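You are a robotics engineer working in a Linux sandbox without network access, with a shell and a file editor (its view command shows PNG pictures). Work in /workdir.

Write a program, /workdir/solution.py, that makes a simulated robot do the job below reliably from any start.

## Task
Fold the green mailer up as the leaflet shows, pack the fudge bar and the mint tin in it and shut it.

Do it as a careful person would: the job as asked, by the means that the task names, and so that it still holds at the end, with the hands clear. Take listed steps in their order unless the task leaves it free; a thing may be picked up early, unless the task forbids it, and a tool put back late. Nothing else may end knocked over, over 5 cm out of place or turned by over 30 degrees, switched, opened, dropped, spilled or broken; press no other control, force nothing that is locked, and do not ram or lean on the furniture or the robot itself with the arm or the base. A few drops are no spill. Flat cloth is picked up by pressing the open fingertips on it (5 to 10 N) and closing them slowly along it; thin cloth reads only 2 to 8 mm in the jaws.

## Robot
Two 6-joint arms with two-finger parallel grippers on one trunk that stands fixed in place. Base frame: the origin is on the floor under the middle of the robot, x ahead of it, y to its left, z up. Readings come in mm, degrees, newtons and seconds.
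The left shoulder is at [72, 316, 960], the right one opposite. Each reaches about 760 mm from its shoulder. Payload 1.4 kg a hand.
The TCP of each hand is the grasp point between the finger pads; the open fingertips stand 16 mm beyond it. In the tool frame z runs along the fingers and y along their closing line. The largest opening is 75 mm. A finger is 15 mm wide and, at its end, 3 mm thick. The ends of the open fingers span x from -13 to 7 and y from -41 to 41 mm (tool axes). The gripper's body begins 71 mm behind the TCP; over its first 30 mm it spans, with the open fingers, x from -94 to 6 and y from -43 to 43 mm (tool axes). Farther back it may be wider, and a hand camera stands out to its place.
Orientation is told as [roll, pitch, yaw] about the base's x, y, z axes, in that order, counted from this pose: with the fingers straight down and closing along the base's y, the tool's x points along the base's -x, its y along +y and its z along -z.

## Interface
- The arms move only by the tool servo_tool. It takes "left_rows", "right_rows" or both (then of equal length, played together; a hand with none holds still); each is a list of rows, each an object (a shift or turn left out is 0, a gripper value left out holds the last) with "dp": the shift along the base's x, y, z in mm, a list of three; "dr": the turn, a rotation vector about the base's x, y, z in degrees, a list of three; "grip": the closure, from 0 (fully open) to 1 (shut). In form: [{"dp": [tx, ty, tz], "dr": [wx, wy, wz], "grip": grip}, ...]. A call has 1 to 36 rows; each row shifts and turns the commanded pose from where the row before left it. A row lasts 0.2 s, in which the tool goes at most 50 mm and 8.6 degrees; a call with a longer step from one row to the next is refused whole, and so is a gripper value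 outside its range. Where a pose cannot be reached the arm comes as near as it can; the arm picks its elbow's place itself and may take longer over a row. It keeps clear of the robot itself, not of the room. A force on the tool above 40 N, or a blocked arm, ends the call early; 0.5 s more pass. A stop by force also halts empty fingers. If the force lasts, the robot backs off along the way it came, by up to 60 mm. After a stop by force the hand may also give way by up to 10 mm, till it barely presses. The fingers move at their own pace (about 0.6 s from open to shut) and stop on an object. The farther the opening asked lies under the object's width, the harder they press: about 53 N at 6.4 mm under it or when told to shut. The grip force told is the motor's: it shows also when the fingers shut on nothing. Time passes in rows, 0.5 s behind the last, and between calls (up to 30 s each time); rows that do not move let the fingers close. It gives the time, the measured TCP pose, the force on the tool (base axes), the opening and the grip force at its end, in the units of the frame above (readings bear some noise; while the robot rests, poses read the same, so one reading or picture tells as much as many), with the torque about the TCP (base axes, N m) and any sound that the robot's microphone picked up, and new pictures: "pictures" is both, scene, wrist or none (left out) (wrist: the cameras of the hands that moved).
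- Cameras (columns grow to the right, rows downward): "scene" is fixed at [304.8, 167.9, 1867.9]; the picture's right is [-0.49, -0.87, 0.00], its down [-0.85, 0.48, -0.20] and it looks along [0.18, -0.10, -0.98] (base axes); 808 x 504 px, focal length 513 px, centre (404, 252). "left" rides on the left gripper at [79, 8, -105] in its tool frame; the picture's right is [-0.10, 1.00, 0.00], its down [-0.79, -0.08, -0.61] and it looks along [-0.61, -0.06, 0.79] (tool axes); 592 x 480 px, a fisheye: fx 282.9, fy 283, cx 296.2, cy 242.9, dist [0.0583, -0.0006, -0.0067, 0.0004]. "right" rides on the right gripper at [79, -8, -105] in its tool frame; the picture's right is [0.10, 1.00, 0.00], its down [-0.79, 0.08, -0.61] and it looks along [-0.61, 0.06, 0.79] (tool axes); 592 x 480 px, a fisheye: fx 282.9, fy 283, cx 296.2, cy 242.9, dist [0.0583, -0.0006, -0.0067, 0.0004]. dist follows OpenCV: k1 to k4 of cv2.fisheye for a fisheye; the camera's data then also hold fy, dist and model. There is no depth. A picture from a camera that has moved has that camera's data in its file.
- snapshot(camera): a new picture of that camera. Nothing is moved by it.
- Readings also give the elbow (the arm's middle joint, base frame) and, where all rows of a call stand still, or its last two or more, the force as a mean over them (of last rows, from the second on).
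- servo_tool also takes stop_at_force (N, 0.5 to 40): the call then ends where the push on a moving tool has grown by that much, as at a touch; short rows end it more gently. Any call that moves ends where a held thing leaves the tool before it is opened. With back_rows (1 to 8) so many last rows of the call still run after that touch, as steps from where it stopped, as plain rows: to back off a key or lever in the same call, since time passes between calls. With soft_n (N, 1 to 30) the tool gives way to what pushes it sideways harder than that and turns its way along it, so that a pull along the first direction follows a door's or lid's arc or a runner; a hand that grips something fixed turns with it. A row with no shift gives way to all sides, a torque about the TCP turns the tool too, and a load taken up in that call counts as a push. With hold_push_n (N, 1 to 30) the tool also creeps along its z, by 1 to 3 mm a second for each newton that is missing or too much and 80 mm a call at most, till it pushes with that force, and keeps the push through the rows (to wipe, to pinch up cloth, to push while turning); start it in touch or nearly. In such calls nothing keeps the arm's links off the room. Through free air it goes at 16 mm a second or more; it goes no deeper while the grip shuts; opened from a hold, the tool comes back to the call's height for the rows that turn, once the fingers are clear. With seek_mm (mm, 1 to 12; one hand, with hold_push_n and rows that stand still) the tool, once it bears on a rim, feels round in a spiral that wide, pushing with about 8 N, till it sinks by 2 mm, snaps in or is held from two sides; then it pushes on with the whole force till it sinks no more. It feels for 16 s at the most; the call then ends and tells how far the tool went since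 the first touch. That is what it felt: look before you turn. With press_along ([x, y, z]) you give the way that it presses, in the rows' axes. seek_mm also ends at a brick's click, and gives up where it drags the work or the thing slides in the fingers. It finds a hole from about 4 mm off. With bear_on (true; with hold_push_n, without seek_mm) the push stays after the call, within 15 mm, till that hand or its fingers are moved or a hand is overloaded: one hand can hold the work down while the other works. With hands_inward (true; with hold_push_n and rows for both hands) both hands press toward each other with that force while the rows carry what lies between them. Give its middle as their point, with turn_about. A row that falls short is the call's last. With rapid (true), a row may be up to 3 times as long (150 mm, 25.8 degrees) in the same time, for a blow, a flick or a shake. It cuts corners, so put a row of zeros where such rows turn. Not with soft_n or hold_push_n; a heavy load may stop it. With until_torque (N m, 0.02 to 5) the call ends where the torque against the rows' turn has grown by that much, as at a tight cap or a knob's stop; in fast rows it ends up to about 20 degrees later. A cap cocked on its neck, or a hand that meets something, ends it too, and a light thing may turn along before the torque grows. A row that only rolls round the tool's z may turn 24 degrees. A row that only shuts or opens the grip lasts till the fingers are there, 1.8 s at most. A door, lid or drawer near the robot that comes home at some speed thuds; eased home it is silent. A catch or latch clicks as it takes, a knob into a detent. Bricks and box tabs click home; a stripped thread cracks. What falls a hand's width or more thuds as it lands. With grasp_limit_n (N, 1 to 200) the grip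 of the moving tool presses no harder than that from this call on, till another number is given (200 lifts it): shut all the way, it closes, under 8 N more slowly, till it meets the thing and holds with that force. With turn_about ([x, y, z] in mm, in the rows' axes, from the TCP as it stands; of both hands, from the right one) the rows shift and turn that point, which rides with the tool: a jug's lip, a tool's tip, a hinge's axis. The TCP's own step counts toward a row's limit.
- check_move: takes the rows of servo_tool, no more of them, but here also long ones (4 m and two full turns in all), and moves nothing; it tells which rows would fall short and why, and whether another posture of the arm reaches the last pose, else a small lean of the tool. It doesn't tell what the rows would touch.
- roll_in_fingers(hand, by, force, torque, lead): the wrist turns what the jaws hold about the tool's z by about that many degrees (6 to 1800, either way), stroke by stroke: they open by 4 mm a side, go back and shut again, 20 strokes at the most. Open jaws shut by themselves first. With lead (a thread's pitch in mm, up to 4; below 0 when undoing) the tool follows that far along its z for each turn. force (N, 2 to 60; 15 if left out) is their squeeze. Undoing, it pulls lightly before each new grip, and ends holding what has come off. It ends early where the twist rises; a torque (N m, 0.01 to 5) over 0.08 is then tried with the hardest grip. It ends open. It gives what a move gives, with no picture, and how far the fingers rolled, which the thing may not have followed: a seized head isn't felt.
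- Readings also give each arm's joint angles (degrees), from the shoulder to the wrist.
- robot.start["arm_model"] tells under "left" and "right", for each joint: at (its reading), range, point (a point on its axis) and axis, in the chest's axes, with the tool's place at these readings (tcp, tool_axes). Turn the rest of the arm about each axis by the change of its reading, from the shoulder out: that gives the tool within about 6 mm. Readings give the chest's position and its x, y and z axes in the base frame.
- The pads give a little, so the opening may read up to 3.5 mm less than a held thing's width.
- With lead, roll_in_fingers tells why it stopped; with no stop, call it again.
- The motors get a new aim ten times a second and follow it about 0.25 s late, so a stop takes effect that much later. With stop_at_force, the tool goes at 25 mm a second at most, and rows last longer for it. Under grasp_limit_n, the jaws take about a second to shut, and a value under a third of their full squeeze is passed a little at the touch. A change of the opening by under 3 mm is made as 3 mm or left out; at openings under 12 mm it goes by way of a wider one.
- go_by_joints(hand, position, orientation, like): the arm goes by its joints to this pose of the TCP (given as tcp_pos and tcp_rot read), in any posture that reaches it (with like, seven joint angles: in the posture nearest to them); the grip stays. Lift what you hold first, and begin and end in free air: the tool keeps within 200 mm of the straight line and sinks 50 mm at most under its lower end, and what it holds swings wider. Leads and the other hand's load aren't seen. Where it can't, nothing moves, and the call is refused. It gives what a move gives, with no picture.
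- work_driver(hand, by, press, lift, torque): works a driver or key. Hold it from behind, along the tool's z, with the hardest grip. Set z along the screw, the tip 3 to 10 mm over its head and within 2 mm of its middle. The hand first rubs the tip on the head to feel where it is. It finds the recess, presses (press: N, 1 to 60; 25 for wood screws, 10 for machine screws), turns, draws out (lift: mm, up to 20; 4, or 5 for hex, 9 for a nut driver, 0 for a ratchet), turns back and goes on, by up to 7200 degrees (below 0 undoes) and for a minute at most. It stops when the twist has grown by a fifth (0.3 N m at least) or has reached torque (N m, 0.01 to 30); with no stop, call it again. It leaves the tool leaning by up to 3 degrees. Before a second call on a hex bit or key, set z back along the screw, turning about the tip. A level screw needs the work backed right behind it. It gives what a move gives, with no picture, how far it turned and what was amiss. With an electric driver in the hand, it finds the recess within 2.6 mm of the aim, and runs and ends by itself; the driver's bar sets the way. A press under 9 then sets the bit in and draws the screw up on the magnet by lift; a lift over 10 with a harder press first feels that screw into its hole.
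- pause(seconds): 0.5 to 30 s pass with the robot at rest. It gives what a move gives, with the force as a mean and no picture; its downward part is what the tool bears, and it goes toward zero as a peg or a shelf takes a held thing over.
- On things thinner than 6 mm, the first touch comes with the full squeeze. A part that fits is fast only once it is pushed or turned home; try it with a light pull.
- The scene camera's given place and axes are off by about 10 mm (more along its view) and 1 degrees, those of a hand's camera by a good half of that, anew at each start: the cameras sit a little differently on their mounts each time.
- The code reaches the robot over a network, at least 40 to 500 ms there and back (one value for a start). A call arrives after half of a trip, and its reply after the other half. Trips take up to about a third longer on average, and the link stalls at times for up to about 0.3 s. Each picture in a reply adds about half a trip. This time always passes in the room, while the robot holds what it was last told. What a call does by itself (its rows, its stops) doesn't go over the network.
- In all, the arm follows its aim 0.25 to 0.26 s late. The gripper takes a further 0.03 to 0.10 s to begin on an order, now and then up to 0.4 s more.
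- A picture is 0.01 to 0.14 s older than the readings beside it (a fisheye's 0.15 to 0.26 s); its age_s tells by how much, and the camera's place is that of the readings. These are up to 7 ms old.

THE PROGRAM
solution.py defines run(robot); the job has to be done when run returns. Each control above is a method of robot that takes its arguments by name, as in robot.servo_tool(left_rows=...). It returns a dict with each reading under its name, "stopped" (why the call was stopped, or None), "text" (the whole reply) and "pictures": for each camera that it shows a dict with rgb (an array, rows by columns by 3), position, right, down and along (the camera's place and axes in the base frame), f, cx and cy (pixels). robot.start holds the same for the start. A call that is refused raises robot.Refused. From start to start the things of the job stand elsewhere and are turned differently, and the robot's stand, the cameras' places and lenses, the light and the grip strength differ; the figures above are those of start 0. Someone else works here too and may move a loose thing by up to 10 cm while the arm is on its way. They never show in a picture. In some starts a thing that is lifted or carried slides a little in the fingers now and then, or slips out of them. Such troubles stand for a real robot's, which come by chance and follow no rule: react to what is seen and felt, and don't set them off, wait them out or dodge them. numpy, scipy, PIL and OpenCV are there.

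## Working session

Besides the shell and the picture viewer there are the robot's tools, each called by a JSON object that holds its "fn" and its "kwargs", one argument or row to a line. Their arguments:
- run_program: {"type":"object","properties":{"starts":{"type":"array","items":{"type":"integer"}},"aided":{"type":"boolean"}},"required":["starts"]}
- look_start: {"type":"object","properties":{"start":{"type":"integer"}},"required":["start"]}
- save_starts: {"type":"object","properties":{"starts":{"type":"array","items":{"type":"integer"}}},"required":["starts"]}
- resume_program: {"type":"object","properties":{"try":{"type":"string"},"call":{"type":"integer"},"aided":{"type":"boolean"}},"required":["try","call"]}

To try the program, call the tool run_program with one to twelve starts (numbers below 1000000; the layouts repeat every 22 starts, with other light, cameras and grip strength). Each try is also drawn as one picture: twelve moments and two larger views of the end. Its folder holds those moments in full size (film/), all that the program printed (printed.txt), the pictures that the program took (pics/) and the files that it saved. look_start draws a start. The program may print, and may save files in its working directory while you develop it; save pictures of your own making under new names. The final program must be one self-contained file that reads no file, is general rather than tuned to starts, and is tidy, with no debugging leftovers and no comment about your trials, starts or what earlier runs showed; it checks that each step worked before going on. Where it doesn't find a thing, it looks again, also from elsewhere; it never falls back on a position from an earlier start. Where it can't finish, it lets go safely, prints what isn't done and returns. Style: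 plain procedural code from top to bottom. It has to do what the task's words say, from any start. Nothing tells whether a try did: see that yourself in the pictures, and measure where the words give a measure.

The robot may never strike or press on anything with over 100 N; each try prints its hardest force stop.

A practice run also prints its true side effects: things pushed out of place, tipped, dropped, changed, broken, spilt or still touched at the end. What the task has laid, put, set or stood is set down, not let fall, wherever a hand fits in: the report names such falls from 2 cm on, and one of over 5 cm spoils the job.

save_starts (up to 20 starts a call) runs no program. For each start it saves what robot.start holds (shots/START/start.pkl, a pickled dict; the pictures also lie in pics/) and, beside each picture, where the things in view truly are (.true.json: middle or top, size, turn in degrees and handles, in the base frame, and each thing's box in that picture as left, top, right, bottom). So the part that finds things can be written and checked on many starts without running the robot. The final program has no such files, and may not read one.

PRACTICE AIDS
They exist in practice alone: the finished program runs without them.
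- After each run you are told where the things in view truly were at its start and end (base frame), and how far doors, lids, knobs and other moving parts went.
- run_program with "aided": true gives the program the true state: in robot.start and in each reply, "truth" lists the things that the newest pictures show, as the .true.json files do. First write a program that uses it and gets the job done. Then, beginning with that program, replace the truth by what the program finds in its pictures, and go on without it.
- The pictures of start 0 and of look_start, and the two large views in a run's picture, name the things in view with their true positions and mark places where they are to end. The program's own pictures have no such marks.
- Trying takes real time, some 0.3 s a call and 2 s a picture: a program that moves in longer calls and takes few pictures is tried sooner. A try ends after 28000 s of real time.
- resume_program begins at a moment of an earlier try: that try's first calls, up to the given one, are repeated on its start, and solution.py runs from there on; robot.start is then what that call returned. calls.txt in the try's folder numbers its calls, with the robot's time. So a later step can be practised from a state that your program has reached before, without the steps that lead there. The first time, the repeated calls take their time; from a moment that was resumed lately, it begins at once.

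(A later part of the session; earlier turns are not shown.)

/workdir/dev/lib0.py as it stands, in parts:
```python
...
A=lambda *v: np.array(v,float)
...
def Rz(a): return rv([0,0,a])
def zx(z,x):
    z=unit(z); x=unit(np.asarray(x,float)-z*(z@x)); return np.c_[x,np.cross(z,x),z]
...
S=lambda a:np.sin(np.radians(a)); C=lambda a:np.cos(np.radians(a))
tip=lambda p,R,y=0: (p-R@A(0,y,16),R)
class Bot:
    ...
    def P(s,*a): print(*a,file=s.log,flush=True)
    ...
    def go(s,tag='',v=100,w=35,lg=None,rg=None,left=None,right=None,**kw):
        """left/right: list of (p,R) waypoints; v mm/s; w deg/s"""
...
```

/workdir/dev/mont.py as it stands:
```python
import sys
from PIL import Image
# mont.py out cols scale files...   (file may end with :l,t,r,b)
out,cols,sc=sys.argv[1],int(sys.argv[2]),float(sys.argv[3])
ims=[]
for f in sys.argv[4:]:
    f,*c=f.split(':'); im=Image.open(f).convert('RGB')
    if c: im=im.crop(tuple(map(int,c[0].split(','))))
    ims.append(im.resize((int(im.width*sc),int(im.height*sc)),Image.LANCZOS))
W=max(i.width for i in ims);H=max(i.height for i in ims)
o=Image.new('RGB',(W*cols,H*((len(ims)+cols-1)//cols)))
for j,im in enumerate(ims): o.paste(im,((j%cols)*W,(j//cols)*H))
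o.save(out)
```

{"fn": "run_program", "kwargs": {
  "starts": [19],
  "aided": true
}}

```text
start 19: the program ran to its end; ended at 40 s after 16 calls; force stops 0; side effects: favour left inner is still touched; picture: runs/013_start19/film.png
truly, at the start (base frame, mm): green mailer middle [354.0, -18.0, 741.0], turned -86.0 degrees; fudge bar middle [378.0, 290.0, 749.0], turned 132.0 degrees; green mailer inside top [358.0, -18.0, 743.0], turned -86.0 degrees; mint tin middle [559.0, -205.0, 749.0], turned 85.0 degrees; chocolate mousse middle [300.0, -700.0, 769.0], turned -90.0 degrees; pistachio mousse middle [300.0, -775.0, 769.0], turned -90.0 degrees; green mailer right inner wall middle [367.0, -212.0, 741.0], turned to 0.0 degrees (shut 90.0, open 0.0); red napkin middle [491.0, -800.0, 762.0], its own corners [[414.0, -822.0, 745.0], [483.0, -894.0, 741.0], [566.0, -886.0, 772.0], [409.0, -686.0, 744.0]], 18% lying open; raspberry mousse middle [300.0, -850.0, 769.0], turned -90.0 degrees; green mailer left inner wall middle [342.0, 176.0, 741.0], turned to 0.0 degrees (shut 90.0, open 0.0); green mailer right wall top middle [364.0, -178.0, 741.0], turned to 0.0 degrees (shut 90.0, open 0.0); green mailer left wall top middle [344.0, 141.0, 741.0], turned to 0.0 degrees (shut 90.0, open 0.0); green mailer right outer wall middle [362.0, -143.0, 741.0], turned to -0.0 degrees (shut 90.0, open 0.0); green mailer right front ear middle [275.0, -138.0, 741.0], turned to -0.0 degrees (shut 90.0, open 0.0); green mailer left outer wall middle [346.0, 107.0, 741.0], turned to -0.0 degrees (shut 90.0, open 0.0); green mailer left front ear middle [260.0, 91.0, 741.0], turned to -0.0 degrees (shut 90.0, open 0.0)
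truly, at the end (base frame, mm): green mailer middle [353.0, -10.0, 742.0], turned -87.0 degrees; fudge bar middle [378.0, 290.0, 749.0], turned 132.0 degrees; green mailer inside top [357.0, -10.0, 743.0], turned -87.0 degrees; mint tin middle [559.0, -205.0, 749.0], turned 85.0 degrees; green mailer left inner wall middle [343.0, 184.0, 741.0], turned to 0.1 degrees (shut 90.0, open 0.0); green mailer left wall top middle [345.0, 150.0, 741.0], turned to -0.1 degrees (shut 90.0, open 0.0); green mailer left outer wall middle [346.0, 115.0, 742.0], turned to -0.0 degrees (shut 90.0, open 0.0); green mailer left back ear middle [433.0, 109.0, 742.0], turned to 0.0 degrees (shut 90.0, open 0.0); green mailer left front ear middle [260.0, 101.0, 742.0], turned to 0.0 degrees (shut 90.0, open 0.0); green mailer right inner wall middle [362.0, -195.0, 764.0], turned to 33.5 degrees (shut 90.0, open 0.0); green mailer right wall top middle [361.0, -169.0, 742.0], turned to 9.2 degrees (shut 90.0, open 0.0); green mailer right outer wall middle [359.0, -135.0, 742.0], turned to -0.0 degrees (shut 90.0, open 0.0); green mailer left lid wing middle [522.0, 104.0, 742.0], turned to 0.0 degrees (shut 90.0, open 0.0); green mailer back wall middle [441.0, -5.0, 742.0], turned to -0.0 degrees (shut 90.0, open 0.0); green mailer right back ear middle [445.0, -120.0, 742.0], turned to 0.0 degrees (shut 90.0, open 0.0); green mailer front wall middle [265.0, -14.0, 742.0], turned to 0.0 degrees (shut 90.0, open 0.0)
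truly, parts that move: green mailer right inner wall turns from 90 (shut) to 0 (open) degrees: 0 at the start, 0 to 69.4 on the way, 33.5 at the end; green mailer left inner wall turns from 90 (shut) to 0 (open) degrees: 0 at the start, 0 to 1.3 on the way, 0.1 at the end; green mailer right wall top turns from 90 (shut) to 0 (open) degrees: 0 at the start, 0 to 24.4 on the way, 9.2 at the end; green mailer left wall top turns from 90 (shut) to 0 (open) degrees: 0 at the start, -0.2 to 0 on the way, -0.1 at the end; green mailer right outer wall turns from 90 (shut) to 0 (open) degrees: -0 at the start, -0 to 0.7 on the way, -0 at the end; green mailer right front ear turns from 90 (shut) to 0 (open) degrees: -0 at the start, -0 to -0 on the way, 0 at the end; green mailer left outer wall turns from 90 (shut) to 0 (open) degrees: -0 at the start, -0 to -0 on the way, -0 at the end; green mailer left front ear turns from 90 (shut) to 0 (open) degrees: -0 at the start, -0 to -0 on the way, 0 at the end
```

```bash
cd /workdir; R=$(ls -d runs/* | tail -1); cat $R/log.txt; python3 dev/mont.py /tmp/a.png 4 .8 $(ls $R/pics/*right.png $R/pics/*left.png| grep -v 000_ | head -8 | sed 's/$/:100,60,500,330/')
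```

```text
1 pre l:350,42,815 e-1,2,1 F2,0,1 box354,-18,741,-86 
2 down l:354,35,759 e4,-5,27 F1,4,11 box356,-25,741,-86 
3 pre r:371,-236,814 e-0,-0,0 F4,-0,-0 box356,-25,741,-86 
4 down r:372,-232,763 e2,-1,2 F-0,-1,2 box356,-25,741,-86 
5 in r:369,-208,762 e1,-8,1 F-1,-2,1 box356,-25,741,-86 
6 up r:366,-168,846 e0,-5,2 F0,-2,3 box356,-25,741,-86 riw=69 row=0 rwt=24 
7 out r:372,-262,795 e-1,1,1 F-5,3,2 box356,-25,741,-86 riw=34 row=1 rwt=9 
8 away l:351,34,811 e-2,1,-3 F1,1,-1 r:373,-282,862 e-1,-0,-2 F6,-0,-1 box356,-25,742,-86 riw=34 row=1 rwt=9 
9 pre l:341,167,796 e-1,-1,-0 F-1,-2,1 box356,-25,742,-86 riw=34 row=1 rwt=9 
10 down l:344,166,758 e1,-2,17 F-3,2,12 box356,-25,742,-86 riw=34 row=1 rwt=9 
11 pinch l:344,162,757 e1,-6,16 F-1,1,10 box356,-24,742,-86 liw=1 riw=34 row=1 rwt=9 
63.0 6.2
12 roll l:346,157,760 e3,-8,14 F-2,-0,9 box356,-19,742,-87 liw=1 riw=34 rwt=9 
43.7 0.2
13 roll l:346,153,761 e3,-9,10 F-3,1,2 box355,-13,742,-87 liw=1 riw=34 rwt=9 
22.9 0.5
14 roll l:343,159,757 e0,1,2 F-5,4,2 box353,-7,742,-87 riw=34 rwt=9 
0.0 12.2
15 roll l:344,154,760 e0,1,1 F-4,5,2 box353,-7,742,-87 riw=34 rwt=9 
0.0 11.9
16 open l:342,171,777 e-2,17,18 F1,2,5 box353,-10,742,-87 riw=34 rwt=9 
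```

View /tmp/a.png

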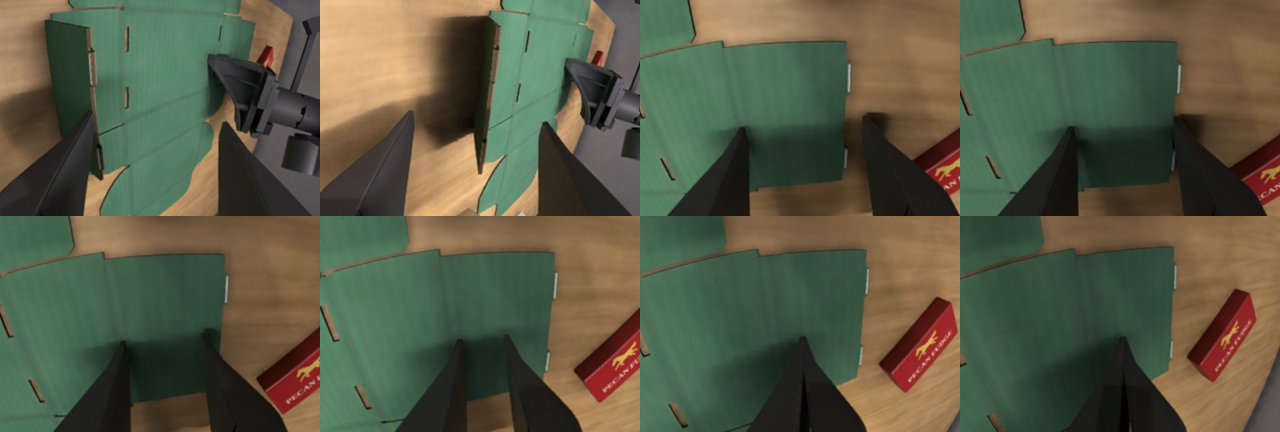

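```bash
cd /workdir
cat > solution.py <<'E'
import sys; sys.path.insert(0,'/workdir/dev')
from lib0 import *
def run(robot):
    b=Bot(robot); b.P(list(robot.start)[-6:]); c,B=A(356,-25,740),Rz(-86)
    W=lambda u,v,z: c+B@A(u,v,z)
    def F(u,z,t=55,y=0): return tip(W(u,0,z),B@zx([-S(t),0,-C(t)],[0,-1,0]),y)
    b.go('close',right=F(230,8),rg=1,v=80)
    b.go('in',right=[F(185,5),F(178,18)],v=60,pictures='wrist')
    b.go('in',right=[F(165,30)],v=60,pictures='wrist')
    for top in (60,90,120,140):
        for a in range(30,top+1,30):
            b.go('a%d'%a,right=F(93+50*C(a),50*S(a)+2),v=60,pictures='both' if a==top else None)
        if top==140: b.go('a140',right=F(93+50*C(top),50*S(top)+2),v=60,pictures='both')
        b.go('back',right=[F(93+50*C(a),50*S(a)) for a in range(top,15,-15)]+[F(160,6)],v=100)
        b.go('wait',right=[b.cmd['right']]*15,pictures='wrist')
    b.go('wait',right=[b.cmd['right']]*36)
    b.go('wait',right=[b.cmd['right']]*36)
E
```

```text
(no output)
```

{"fn": "resume_program", "kwargs": {
  "try": "013_start19",
  "call": 7,
  "aided": true
}}

```text
start 19: the program ran to its end; ended at 87 s after 27 calls; force stops 0; side effects: favour is still touched; picture: runs/014_start19/film.png
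truly, at the start (base frame, mm): green mailer middle [354.0, -18.0, 741.0], turned -86.0 degrees; fudge bar middle [378.0, 290.0, 749.0], turned 132.0 degrees; green mailer inside top [358.0, -18.0, 743.0], turned -86.0 degrees; mint tin middle [559.0, -205.0, 749.0], turned 85.0 degrees; chocolate mousse middle [300.0, -700.0, 769.0], turned -90.0 degrees; pistachio mousse middle [300.0, -775.0, 769.0], turned -90.0 degrees; green mailer right inner wall middle [367.0, -212.0, 741.0], turned to 0.0 degrees (shut 90.0, open 0.0); red napkin middle [491.0, -800.0, 762.0], its own corners [[414.0, -822.0, 745.0], [483.0, -894.0, 741.0], [566.0, -886.0, 772.0], [409.0, -686.0, 744.0]], 18% lying open; raspberry mousse middle [300.0, -850.0, 769.0], turned -90.0 degrees; green mailer left inner wall middle [342.0, 176.0, 741.0], turned to 0.0 degrees (shut 90.0, open 0.0); green mailer right wall top middle [364.0, -178.0, 741.0], turned to 0.0 degrees (shut 90.0, open 0.0); green mailer left wall top middle [344.0, 141.0, 741.0], turned to 0.0 degrees (shut 90.0, open 0.0); green mailer right outer wall middle [362.0, -143.0, 741.0], turned to -0.0 degrees (shut 90.0, open 0.0); green mailer right front ear middle [275.0, -138.0, 741.0], turned to -0.0 degrees (shut 90.0, open 0.0); green mailer left outer wall middle [346.0, 107.0, 741.0], turned to -0.0 degrees (shut 90.0, open 0.0); green mailer left front ear middle [260.0, 91.0, 741.0], turned to -0.0 degrees (shut 90.0, open 0.0)
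truly, at the end (base frame, mm): green mailer middle [358.0, -23.0, 741.0], turned -86.0 degrees; fudge bar middle [378.0, 290.0, 749.0], turned 132.0 degrees; green mailer inside top [362.0, -23.0, 743.0], turned -86.0 degrees; mint tin middle [559.0, -205.0, 749.0], turned 85.0 degrees; green mailer left outer wall middle [349.0, 101.0, 742.0], turned to 0.0 degrees (shut 90.0, open 0.0); green mailer right outer wall middle [365.0, -126.0, 772.0], turned to 71.6 degrees (shut 90.0, open 0.0); green mailer right wall top middle [366.0, -137.0, 805.0], turned to 9.3 degrees (shut 90.0, open 0.0); green mailer left back ear middle [436.0, 97.0, 742.0], turned to 0.0 degrees (shut 90.0, open 0.0); green mailer left wall top middle [346.0, 136.0, 742.0], turned to -0.0 degrees (shut 90.0, open 0.0); green mailer right back ear middle [452.0, -132.0, 742.0], turned to 0.0 degrees (shut 90.0, open 0.0); green mailer right front ear middle [279.0, -144.0, 742.0], turned to 0.0 degrees (shut 90.0, open 0.0); green mailer right inner wall middle [365.0, -125.0, 836.0], turned to 33.4 degrees (shut 90.0, open 0.0); green mailer back wall middle [446.0, -17.0, 741.0], turned to 0.0 degrees (shut 90.0, open 0.0); green mailer left front ear middle [263.0, 85.0, 742.0], turned to 0.0 degrees (shut 90.0, open 0.0); green mailer front wall middle [270.0, -30.0, 742.0], turned to 0.0 degrees (shut 90.0, open 0.0); green mailer left inner wall middle [344.0, 170.0, 742.0], turned to -0.0 degrees (shut 90.0, open 0.0)
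truly, parts that move: green mailer right inner wall turns from 90 (shut) to 0 (open) degrees: 0 at the start, 0 to 69.4 on the way, 33.4 at the end; green mailer left inner wall turns from 90 (shut) to 0 (open) degrees: 0 at the start, 0 to 0 on the way, -0 at the end; green mailer right wall top turns from 90 (shut) to 0 (open) degrees: 0 at the start, 0 to 24.4 on the way, 9.3 at the end; green mailer left wall top turns from 90 (shut) to 0 (open) degrees: 0 at the start, 0 to 0 on the way, -0 at the end; green mailer right outer wall turns from 90 (shut) to 0 (open) degrees: -0 at the start, -0 to 137.7 on the way, 71.6 at the end; green mailer right front ear turns from 90 (shut) to 0 (open) degrees: -0 at the start, -0 to -0 on the way, 0 at the end; green mailer left outer wall turns from 90 (shut) to 0 (open) degrees: -0 at the start, -0 to -0 on the way, 0 at the end; green mailer left front ear turns from 90 (shut) to 0 (open) degrees: -0 at the start, -0 to -0 on the way, 0 at the end
```

```bash
cd /workdir; R=$(ls -d runs/* | tail -1); cat $R/log.txt; python3 dev/mont.py /tmp/a.png 4 .5 $(ls $R/pics/*right.png | tail -8)
```

```text
["right joints allow a turn about the tool's z of", 'chest position', 'chest axes', 'truth', 'pictures', 'arm_model']
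1 close r:373,-269,757 e-0,-2,-1 F-2,3,1 box356,-25,741,-86 riw=34 row=1 rwt=9 
2 in r:369,-219,763 e-0,-3,-4 F4,-2,-3 box356,-25,741,-86 riw=34 row=3 rwt=9 
3 in r:369,-210,774 e1,-7,-5 F2,-3,-3 box356,-25,741,-86 riw=41 row=10 rwt=12 
4 a30 r:373,-195,770 e7,-21,-6 F2,-10,0 box357,-24,741,-86 riw=38 row=16 rwt=12 
5 a60 r:374,-180,793 e8,-25,-1 F2,-12,6 box357,-23,741,-86 riw=34 row=38 rwt=11 
6 back r:366,-200,751 e-2,-3,-4 F-2,2,1 box357,-23,741,-86 riw=34 row=16 rwt=9 
7 wait r:366,-200,752 e-2,-2,-3 F-1,1,1 box357,-23,741,-86 riw=34 row=16 rwt=9 
8 a30 r:367,-179,772 e1,-5,-5 F3,-3,-3 box357,-23,741,-86 riw=34 row=29 rwt=9 
9 a60 r:366,-162,789 e1,-6,-6 F2,-3,-1 box357,-23,741,-86 riw=34 row=50 rwt=9 
10 a90 r:365,-136,796 e2,-5,-5 F3,-2,-0 box357,-23,741,-86 riw=34 row=80 rwt=9 
11 back r:369,-198,755 e1,-0,-1 F-3,2,1 box357,-23,741,-86 riw=34 row=38 rwt=9 
12 wait r:369,-198,755 e1,0,-0 F-1,1,0 box357,-23,741,-86 riw=34 row=38 rwt=9 
13 a30 r:366,-176,772 e-1,-2,-4 F2,-2,-1 box357,-23,741,-86 riw=34 row=38 rwt=9 
14 a60 r:366,-159,790 e0,-3,-5 F2,-1,-2 box357,-23,741,-86 riw=33 row=54 rwt=9 
15 a90 r:364,-135,797 e1,-4,-4 F1,-2,-1 box357,-23,741,-86 riw=33 row=82 rwt=9 
16 a120 r:364,-110,792 e3,-4,-2 F0,-2,-0 box357,-23,741,-86 riw=33 row=114 rwt=9 
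17 back r:368,-197,756 e0,1,1 F-2,0,0 box357,-23,741,-86 riw=33 row=58 rwt=9 
18 wait r:368,-197,756 e0,1,1 F-2,1,1 box358,-23,741,-86 riw=33 row=58 rwt=9 
19 a30 r:365,-175,772 e-1,-1,-4 F5,-3,-4 box358,-23,741,-86 riw=33 row=58 rwt=9 
20 a60 r:365,-157,790 e-0,-1,-4 F2,-1,-1 box358,-23,741,-86 riw=33 row=58 rwt=9 
21 a90 r:364,-134,797 e0,-3,-4 F2,-1,-1 box358,-23,741,-86 riw=33 row=84 rwt=9 
22 a120 r:363,-110,792 e1,-4,-2 F1,-2,1 box358,-23,741,-86 riw=33 row=115 rwt=9 
23 a140 r:362,-96,784 e1,-3,0 F1,-1,1 box358,-23,741,-86 riw=33 row=138 rwt=9 
24 back r:368,-196,755 e-0,1,-0 F-3,2,2 box358,-23,741,-86 riw=33 row=72 rwt=9 
25 wait r:368,-196,755 e-0,2,0 F-2,1,1 box358,-23,741,-86 riw=33 row=72 rwt=9 
26 wait r:368,-196,755 e-0,2,0 F-2,1,0 box358,-23,741,-86 riw=33 row=72 rwt=9 
27 wait r:368,-196,755 e-0,2,0 F-1,1,0 box358,-23,741,-86 riw=33 row=72 rwt=9 
```

View /tmp/a.png

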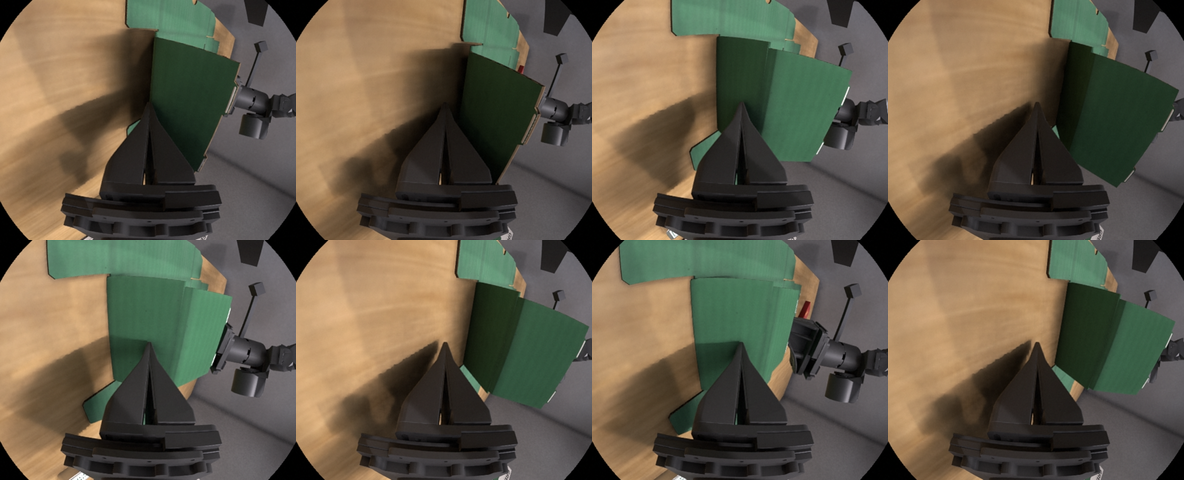

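```bash
cd /workdir
for g in osmesa egl; do MUJOCO_GL=$g timeout 60 python3 -c "
import mujoco
m=mujoco.MjModel.from_xml_string('<mujoco><worldbody><light pos=\"0 0 2\"/><geom size=\".1\"/></worldbody></mujoco>');d=mujoco.MjData(m);mujoco.mj_forward(m,d)
r=mujoco.Renderer(m,200,200);r.update_scene(d);print('$g',r.render().mean())" 2>&1 | tail -1; done
cat > /tmp/tab.py <<'E'
import json,pickle,cv2
import numpy as np
out=[]
for i in range(20):
    s=pickle.load(open(f'/workdir/shots/{i}/start.pkl','rb')); p=s['pictures']['scene']
    Y,X=np.meshgrid(np.arange(750,-750,-5.),np.arange(1050,100,-5.))
    P=np.stack([X,Y,X*0+740],-1)-p['position']
    u=P@p['right']/(P@p['along'])*p['f']+p['cx']; v=P@p['down']/(P@p['along'])*p['f']+p['cy']
    im=cv2.remap(p['rgb'],u.astype('f'),v.astype('f'),cv2.INTER_AREA)
    for x in (200,400,600,800): im[(1050-x)//5,::3]=(0,255,255)
    for y in (-400,0,400): im[::3,(750-y)//5]=(0,255,255)
    cv2.putText(im,str(i),(2,14),0,.5,(255,255,0)); out.append(im)
cv2.imwrite('/tmp/a.png',np.vstack([np.hstack(out[k:k+5]) for k in range(0,20,5)])[...,::-1])
E
python3 /tmp/tab.py
```

```text
AttributeError: 'NoneType' object has no attribute 'glGetError'
AttributeError: 'NoneType' object has no attribute 'eglQueryString'
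```

View /tmp/a.png

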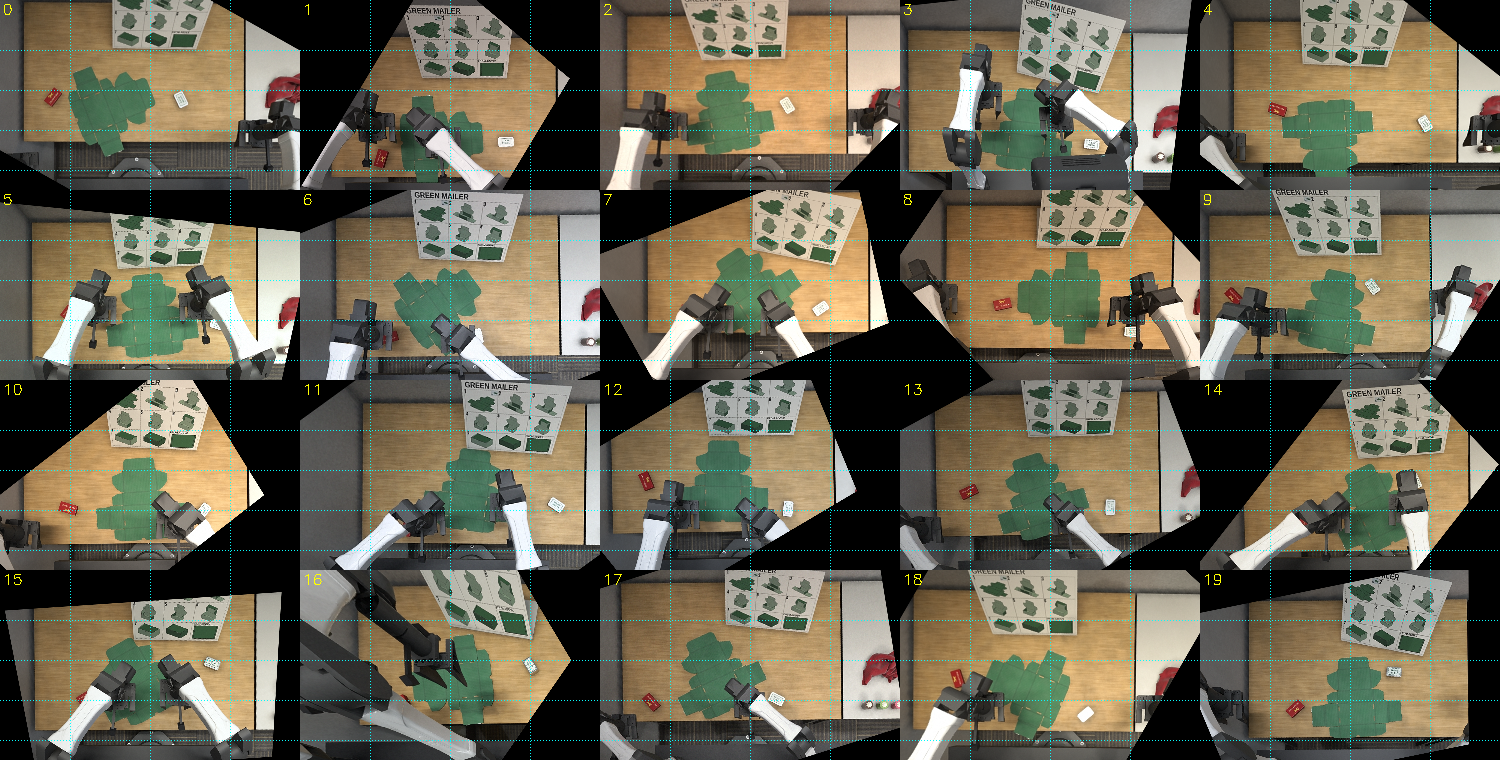

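```bash
cd /workdir; ls -la . dev runs; cat dev/lib0.py; cat solution.py
```

```text
.:
total 36
drwxr-xr-x  7 agent agent 4096 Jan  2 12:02 .
drwxr-xr-x 22 root  root  4096 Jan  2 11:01 ..
drwxr-xr-x  3 agent agent 4096 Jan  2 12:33 dev
drwxr-xr-x  2 agent agent 4096 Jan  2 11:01 pics
drwxr-xr-x 15 agent agent 4096 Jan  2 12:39 runs
drwxr-xr-x 22 agent agent 4096 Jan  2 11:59 shots
-rw-r--r--  1 agent agent  929 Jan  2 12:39 solution.py
drwxr-xr-x  3 agent agent 4096 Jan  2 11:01 start0

dev:
total 816
drwxr-xr-x 3 agent agent   4096 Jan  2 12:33 .
drwxr-xr-x 7 agent agent   4096 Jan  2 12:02 ..
drwxr-xr-x 2 agent agent   4096 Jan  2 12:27 __pycache__
-rw-r--r-- 1 agent agent   1620 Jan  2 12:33 dry.py
-rw-r--r-- 1 agent agent 649184 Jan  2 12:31 guard.pkl
-rw-r--r-- 1 agent agent 144719 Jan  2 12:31 guard2.pkl
-rw-r--r-- 1 agent agent    983 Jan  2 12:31 guardfit.py
-rw-r--r-- 1 agent agent   5943 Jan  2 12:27 lib0.py
-rw-r--r-- 1 agent agent    565 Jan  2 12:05 mont.py
-rw-r--r-- 1 agent agent   3151 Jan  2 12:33 shape.py

runs:
total 60
drwxr-xr-x 15 agent agent 4096 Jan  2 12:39 .
drwxr-xr-x  7 agent agent 4096 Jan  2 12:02 ..
drwxr-xr-x  4 agent agent 4096 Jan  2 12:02 002_start10
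drwxr-xr-x  4 agent agent 4096 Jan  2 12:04 003_start10
drwxr-xr-x  4 agent agent 4096 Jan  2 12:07 004_start10
drwxr-xr-x  4 agent agent 4096 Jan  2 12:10 005_start19
drwxr-xr-x  4 agent agent 4096 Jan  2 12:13 006_start19
drwxr-xr-x  4 agent agent 4096 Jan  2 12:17 007_start12
drwxr-xr-x  4 agent agent 4096 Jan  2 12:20 008_start12
drwxr-xr-x  4 agent agent 4096 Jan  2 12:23 009_start19
drwxr-xr-x  4 agent agent 4096 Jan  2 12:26 010_start0
drwxr-xr-x  4 agent agent 4096 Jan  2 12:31 011_start0
drwxr-xr-x  4 agent agent 4096 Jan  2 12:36 012_start0
drwxr-xr-x  4 agent agent 4096 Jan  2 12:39 013_start19
drwxr-xr-x  4 agent agent 4096 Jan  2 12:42 014_start19
import numpy as np, time, pickle, cv2
from scipy.spatial.transform import Rotation as Rot
np.set_printoptions(precision=1,suppress=True,linewidth=200)
R0=np.diag([-1.,1.,-1.])
A=lambda *v: np.array(v,float)
def unit(v): v=np.asarray(v,float); return v/np.linalg.norm(v)
def rpy2R(r): return Rot.from_euler('xyz',r,degrees=True).as_matrix()@R0
def R2rpy(R): return Rot.from_matrix(R@R0.T).as_euler('xyz',degrees=True)
def rv(v): return Rot.from_rotvec(np.asarray(v,float),degrees=True).as_matrix()
def torv(R): return Rot.from_matrix(R).as_rotvec(degrees=True)
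def Rz(a): return rv([0,0,a])
def zx(z,x):
    z=unit(z); x=unit(np.asarray(x,float)-z*(z@x)); return np.c_[x,np.cross(z,x),z]
class Kin:
    def __init__(s,start,hand):
        m=start['arm_model'][hand]; s.idx=[0,1,3,4,5,6]
        c=np.array(start['chest position'])
        s.at=np.array(m['at'])[s.idx]; s.rng=np.array(m['range'])[s.idx]
        s.pt=np.array(m['point'])[s.idx]+c; s.ax=np.array([unit(a) for a in np.array(m['axis'])[s.idx]])
        s.p0=np.array(m['tcp'])+c; s.R0=Rot.from_matrix(np.array(m['tool_axes']).T).as_matrix()
    def fk(s,q,full=False):
        R=np.eye(3); t=np.zeros(3); P=[];Ax=[]
        for i in range(6):
            P.append(R@s.pt[i]+t); Ax.append(R@s.ax[i])
            Q=cv2.Rodrigues(s.ax[i]*np.radians(q[i]-s.at[i]))[0]
            t=R@(s.pt[i]-Q@s.pt[i])+t; R=R@Q
        return (R@s.p0+t,R@s.R0,np.array(P),np.array(Ax)) if full else (R@s.p0+t,R@s.R0)
    def ik(s,p,R,q=None,n=60):
        q=s.at.copy() if q is None else np.array(q,float)
        for i in range(n):
            pp,RR,P,Ax=s.fk(q,True)
            e=np.r_[p-pp,150*cv2.Rodrigues(R@RR.T)[0].ravel()]
            if np.abs(e).max()<.05: break
            J=np.r_[np.cross(Ax,pp-P).T,150*Ax.T]
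            d=np.degrees(np.linalg.solve(J.T@J+20*np.eye(6),J.T@e))
            q=q+d*min(1,20/np.abs(d).max())
        return q,np.abs(e).max(),np.minimum(q-s.rng[:,0],s.rng[:,1]-q).min()
fm=lambda v:','.join('%.0f'%x for x in v)
HANDS=('left','right')
class Oor(Exception): pass
S=lambda a:np.sin(np.radians(a)); C=lambda a:np.cos(np.radians(a))
tip=lambda p,R,y=0: (p-R@A(0,y,16),R)
class Bot:
    def __init__(s,robot,cmd=None):
        s.robot=robot; s.r=robot.start; s.log=open('log.txt','a'); s.n=0; s.k=0
        s.cmd=cmd or {h:s.meas(h) for h in HANDS}
        s.truth={}; s.note(s.r)
    def note(s,r):
        s.r=r
        for t in r.get('truth') or []: s.truth[t['name'].replace('green mailer ','')]=t
    def P(s,*a): print(*a,file=s.log,flush=True)
    def meas(s,h): return np.array(s.r[h+'_tcp_pos']),rpy2R(s.r[h+'_tcp_rot'])
    def force(s,h): return np.array(s.r[h+'_wrist_force'])
    def angles(s):
        T=s.r.get('truth') or []
        return ' '.join(['box%.0f,%.0f,%.0f,%.0f%s'%(*t['centre'],t['yaw'],'/%.0f'%t['tilt'] if t['tilt'] else '') for t in T if t['name']=='green mailer']+sorted(''.join(w[0] for w in t['name'].split()[2:])+'=%.0f'%t['now'] for t in T if 'now' in t and abs(t['now'])>.4))
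    def box(s):
        t=s.truth['green mailer']; return np.array(t['centre'],float),Rz(t['yaw'])
    def go(s,tag='',v=100,w=35,lg=None,rg=None,left=None,right=None,**kw):
        """left/right: list of (p,R) waypoints; v mm/s; w deg/s"""
        paths={h:(P if isinstance(P,list) else [P]) for h,P in (('left',left),('right',right)) if P is not None}
        grips={'left':lg,'right':rg}
        rows={h:[] for h in paths}; poses={h:[] for h in paths}; cur={h:s.cmd[h] for h in paths}
        for i in range(max(len(P) for P in paths.values())):
            tg={h:P[min(i,len(P)-1)] for h,P in paths.items()}
            tg={h:(np.array(t[0],float),cur[h][1] if t[1] is None else t[1]) for h,t in tg.items()}
            d={h:(tg[h][0]-cur[h][0],torv(tg[h][1]@cur[h][1].T)) for h in paths}
            n=max(1,*[int(np.ceil(max(np.linalg.norm(a)/min(v*.2,49),np.linalg.norm(b)/min(w*.2,8.5))-1e-6)) for a,b in d.values()])
            for h in paths:
                for j in range(n):
                    row={'dp':(d[h][0]/n).tolist(),'dr':(d[h][1]/n).tolist()}
                    if grips[h] is not None: row['grip']=grips[h]
                    rows[h].append(row); poses[h].append((cur[h][0]+d[h][0]*(j+1)/n,rv(d[h][1]*(j+1)/n)@cur[h][1]))
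            cur=tg
        N=len(next(iter(rows.values()))); pics=kw.pop('pictures',None)
        for a in range(0,N,36):
            k=dict(kw)
            if pics and a+36>=N: k['pictures']=pics
            r=s.robot.servo_tool(**{h+'_rows':rows[h][a:a+36] for h in paths},**k); s.note(r); s.n+=1
            for h in paths: s.cmd[h]=poses[h][min(a+36,N)-1]
            if r['stopped']:
                for h in paths:
                    m=s.meas(h)[0]; s.cmd[h]=min(poses[h][a:a+36],key=lambda q:np.linalg.norm(q[0]-m))
                    s.cmd[h]=(m,s.cmd[h][1])
                break
        s.P(s.n,tag,*[f"{h[0]}:{fm(s.meas(h)[0])} e{fm(s.meas(h)[0]-s.cmd[h][0])} F{fm(s.force(h))}" for h in paths],s.angles(),(r['stopped'] or '')[:70],*[l.replace('hand out of reach, approached as far as the arm can','OOR')[:110] for l in r['text'].split('\n') if 'sound' in l or 'short' in l or 'heard' in l])
        if 'out of reach' in r['text'] and s.strict: raise Oor()
        return r
    strict=True
    def check(s,**paths):
        kw={}
        for h,P in paths.items():
            cur=s.cmd[h]; rows=[]
            for p,R in P:
                R=cur[1] if R is None else R
                rows.append({'dp':(p-cur[0]).tolist(),'dr':torv(R@cur[1].T).tolist()}); cur=(p,R)
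            kw[h+'_rows']=rows
        return s.robot.check_move(**kw)['text']
    def snap(s,cam):
        r=s.robot.snapshot(camera=cam); s.n+=1
        for t in r.get('truth') or []: s.truth[t['name'].replace('green mailer ','')]=t
        s.k+=1; pickle.dump(({k:v for k,v in s.r.items() if k!='pictures'},r['pictures'][cam],r.get('truth')),open(f'snap{s.k:02d}_{cam}.pkl','wb'))
        return r['pictures'][cam]
import sys; sys.path.insert(0,'/workdir/dev')
from lib0 import *
def run(robot):
    b=Bot(robot); b.P(list(robot.start)[-6:]); c,B=A(356,-25,740),Rz(-86)
    W=lambda u,v,z: c+B@A(u,v,z)
    def F(u,z,t=55,y=0): return tip(W(u,0,z),B@zx([-S(t),0,-C(t)],[0,-1,0]),y)
    b.go('close',right=F(230,8),rg=1,v=80)
    b.go('in',right=[F(185,5),F(178,18)],v=60,pictures='wrist')
    b.go('in',right=[F(165,30)],v=60,pictures='wrist')
    for top in (60,90,120,140):
        for a in range(30,top+1,30):
            b.go('a%d'%a,right=F(93+50*C(a),50*S(a)+2),v=60,pictures='both' if a==top else None)
        if top==140: b.go('a140',right=F(93+50*C(top),50*S(top)+2),v=60,pictures='both')
        b.go('back',right=[F(93+50*C(a),50*S(a)) for a in range(top,15,-15)]+[F(160,6)],v=100)
        b.go('wait',right=[b.cmd['right']]*15,pictures='wrist')
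    b.go('wait',right=[b.cmd['right']]*36)
    b.go('wait',right=[b.cmd['right']]*36)
```

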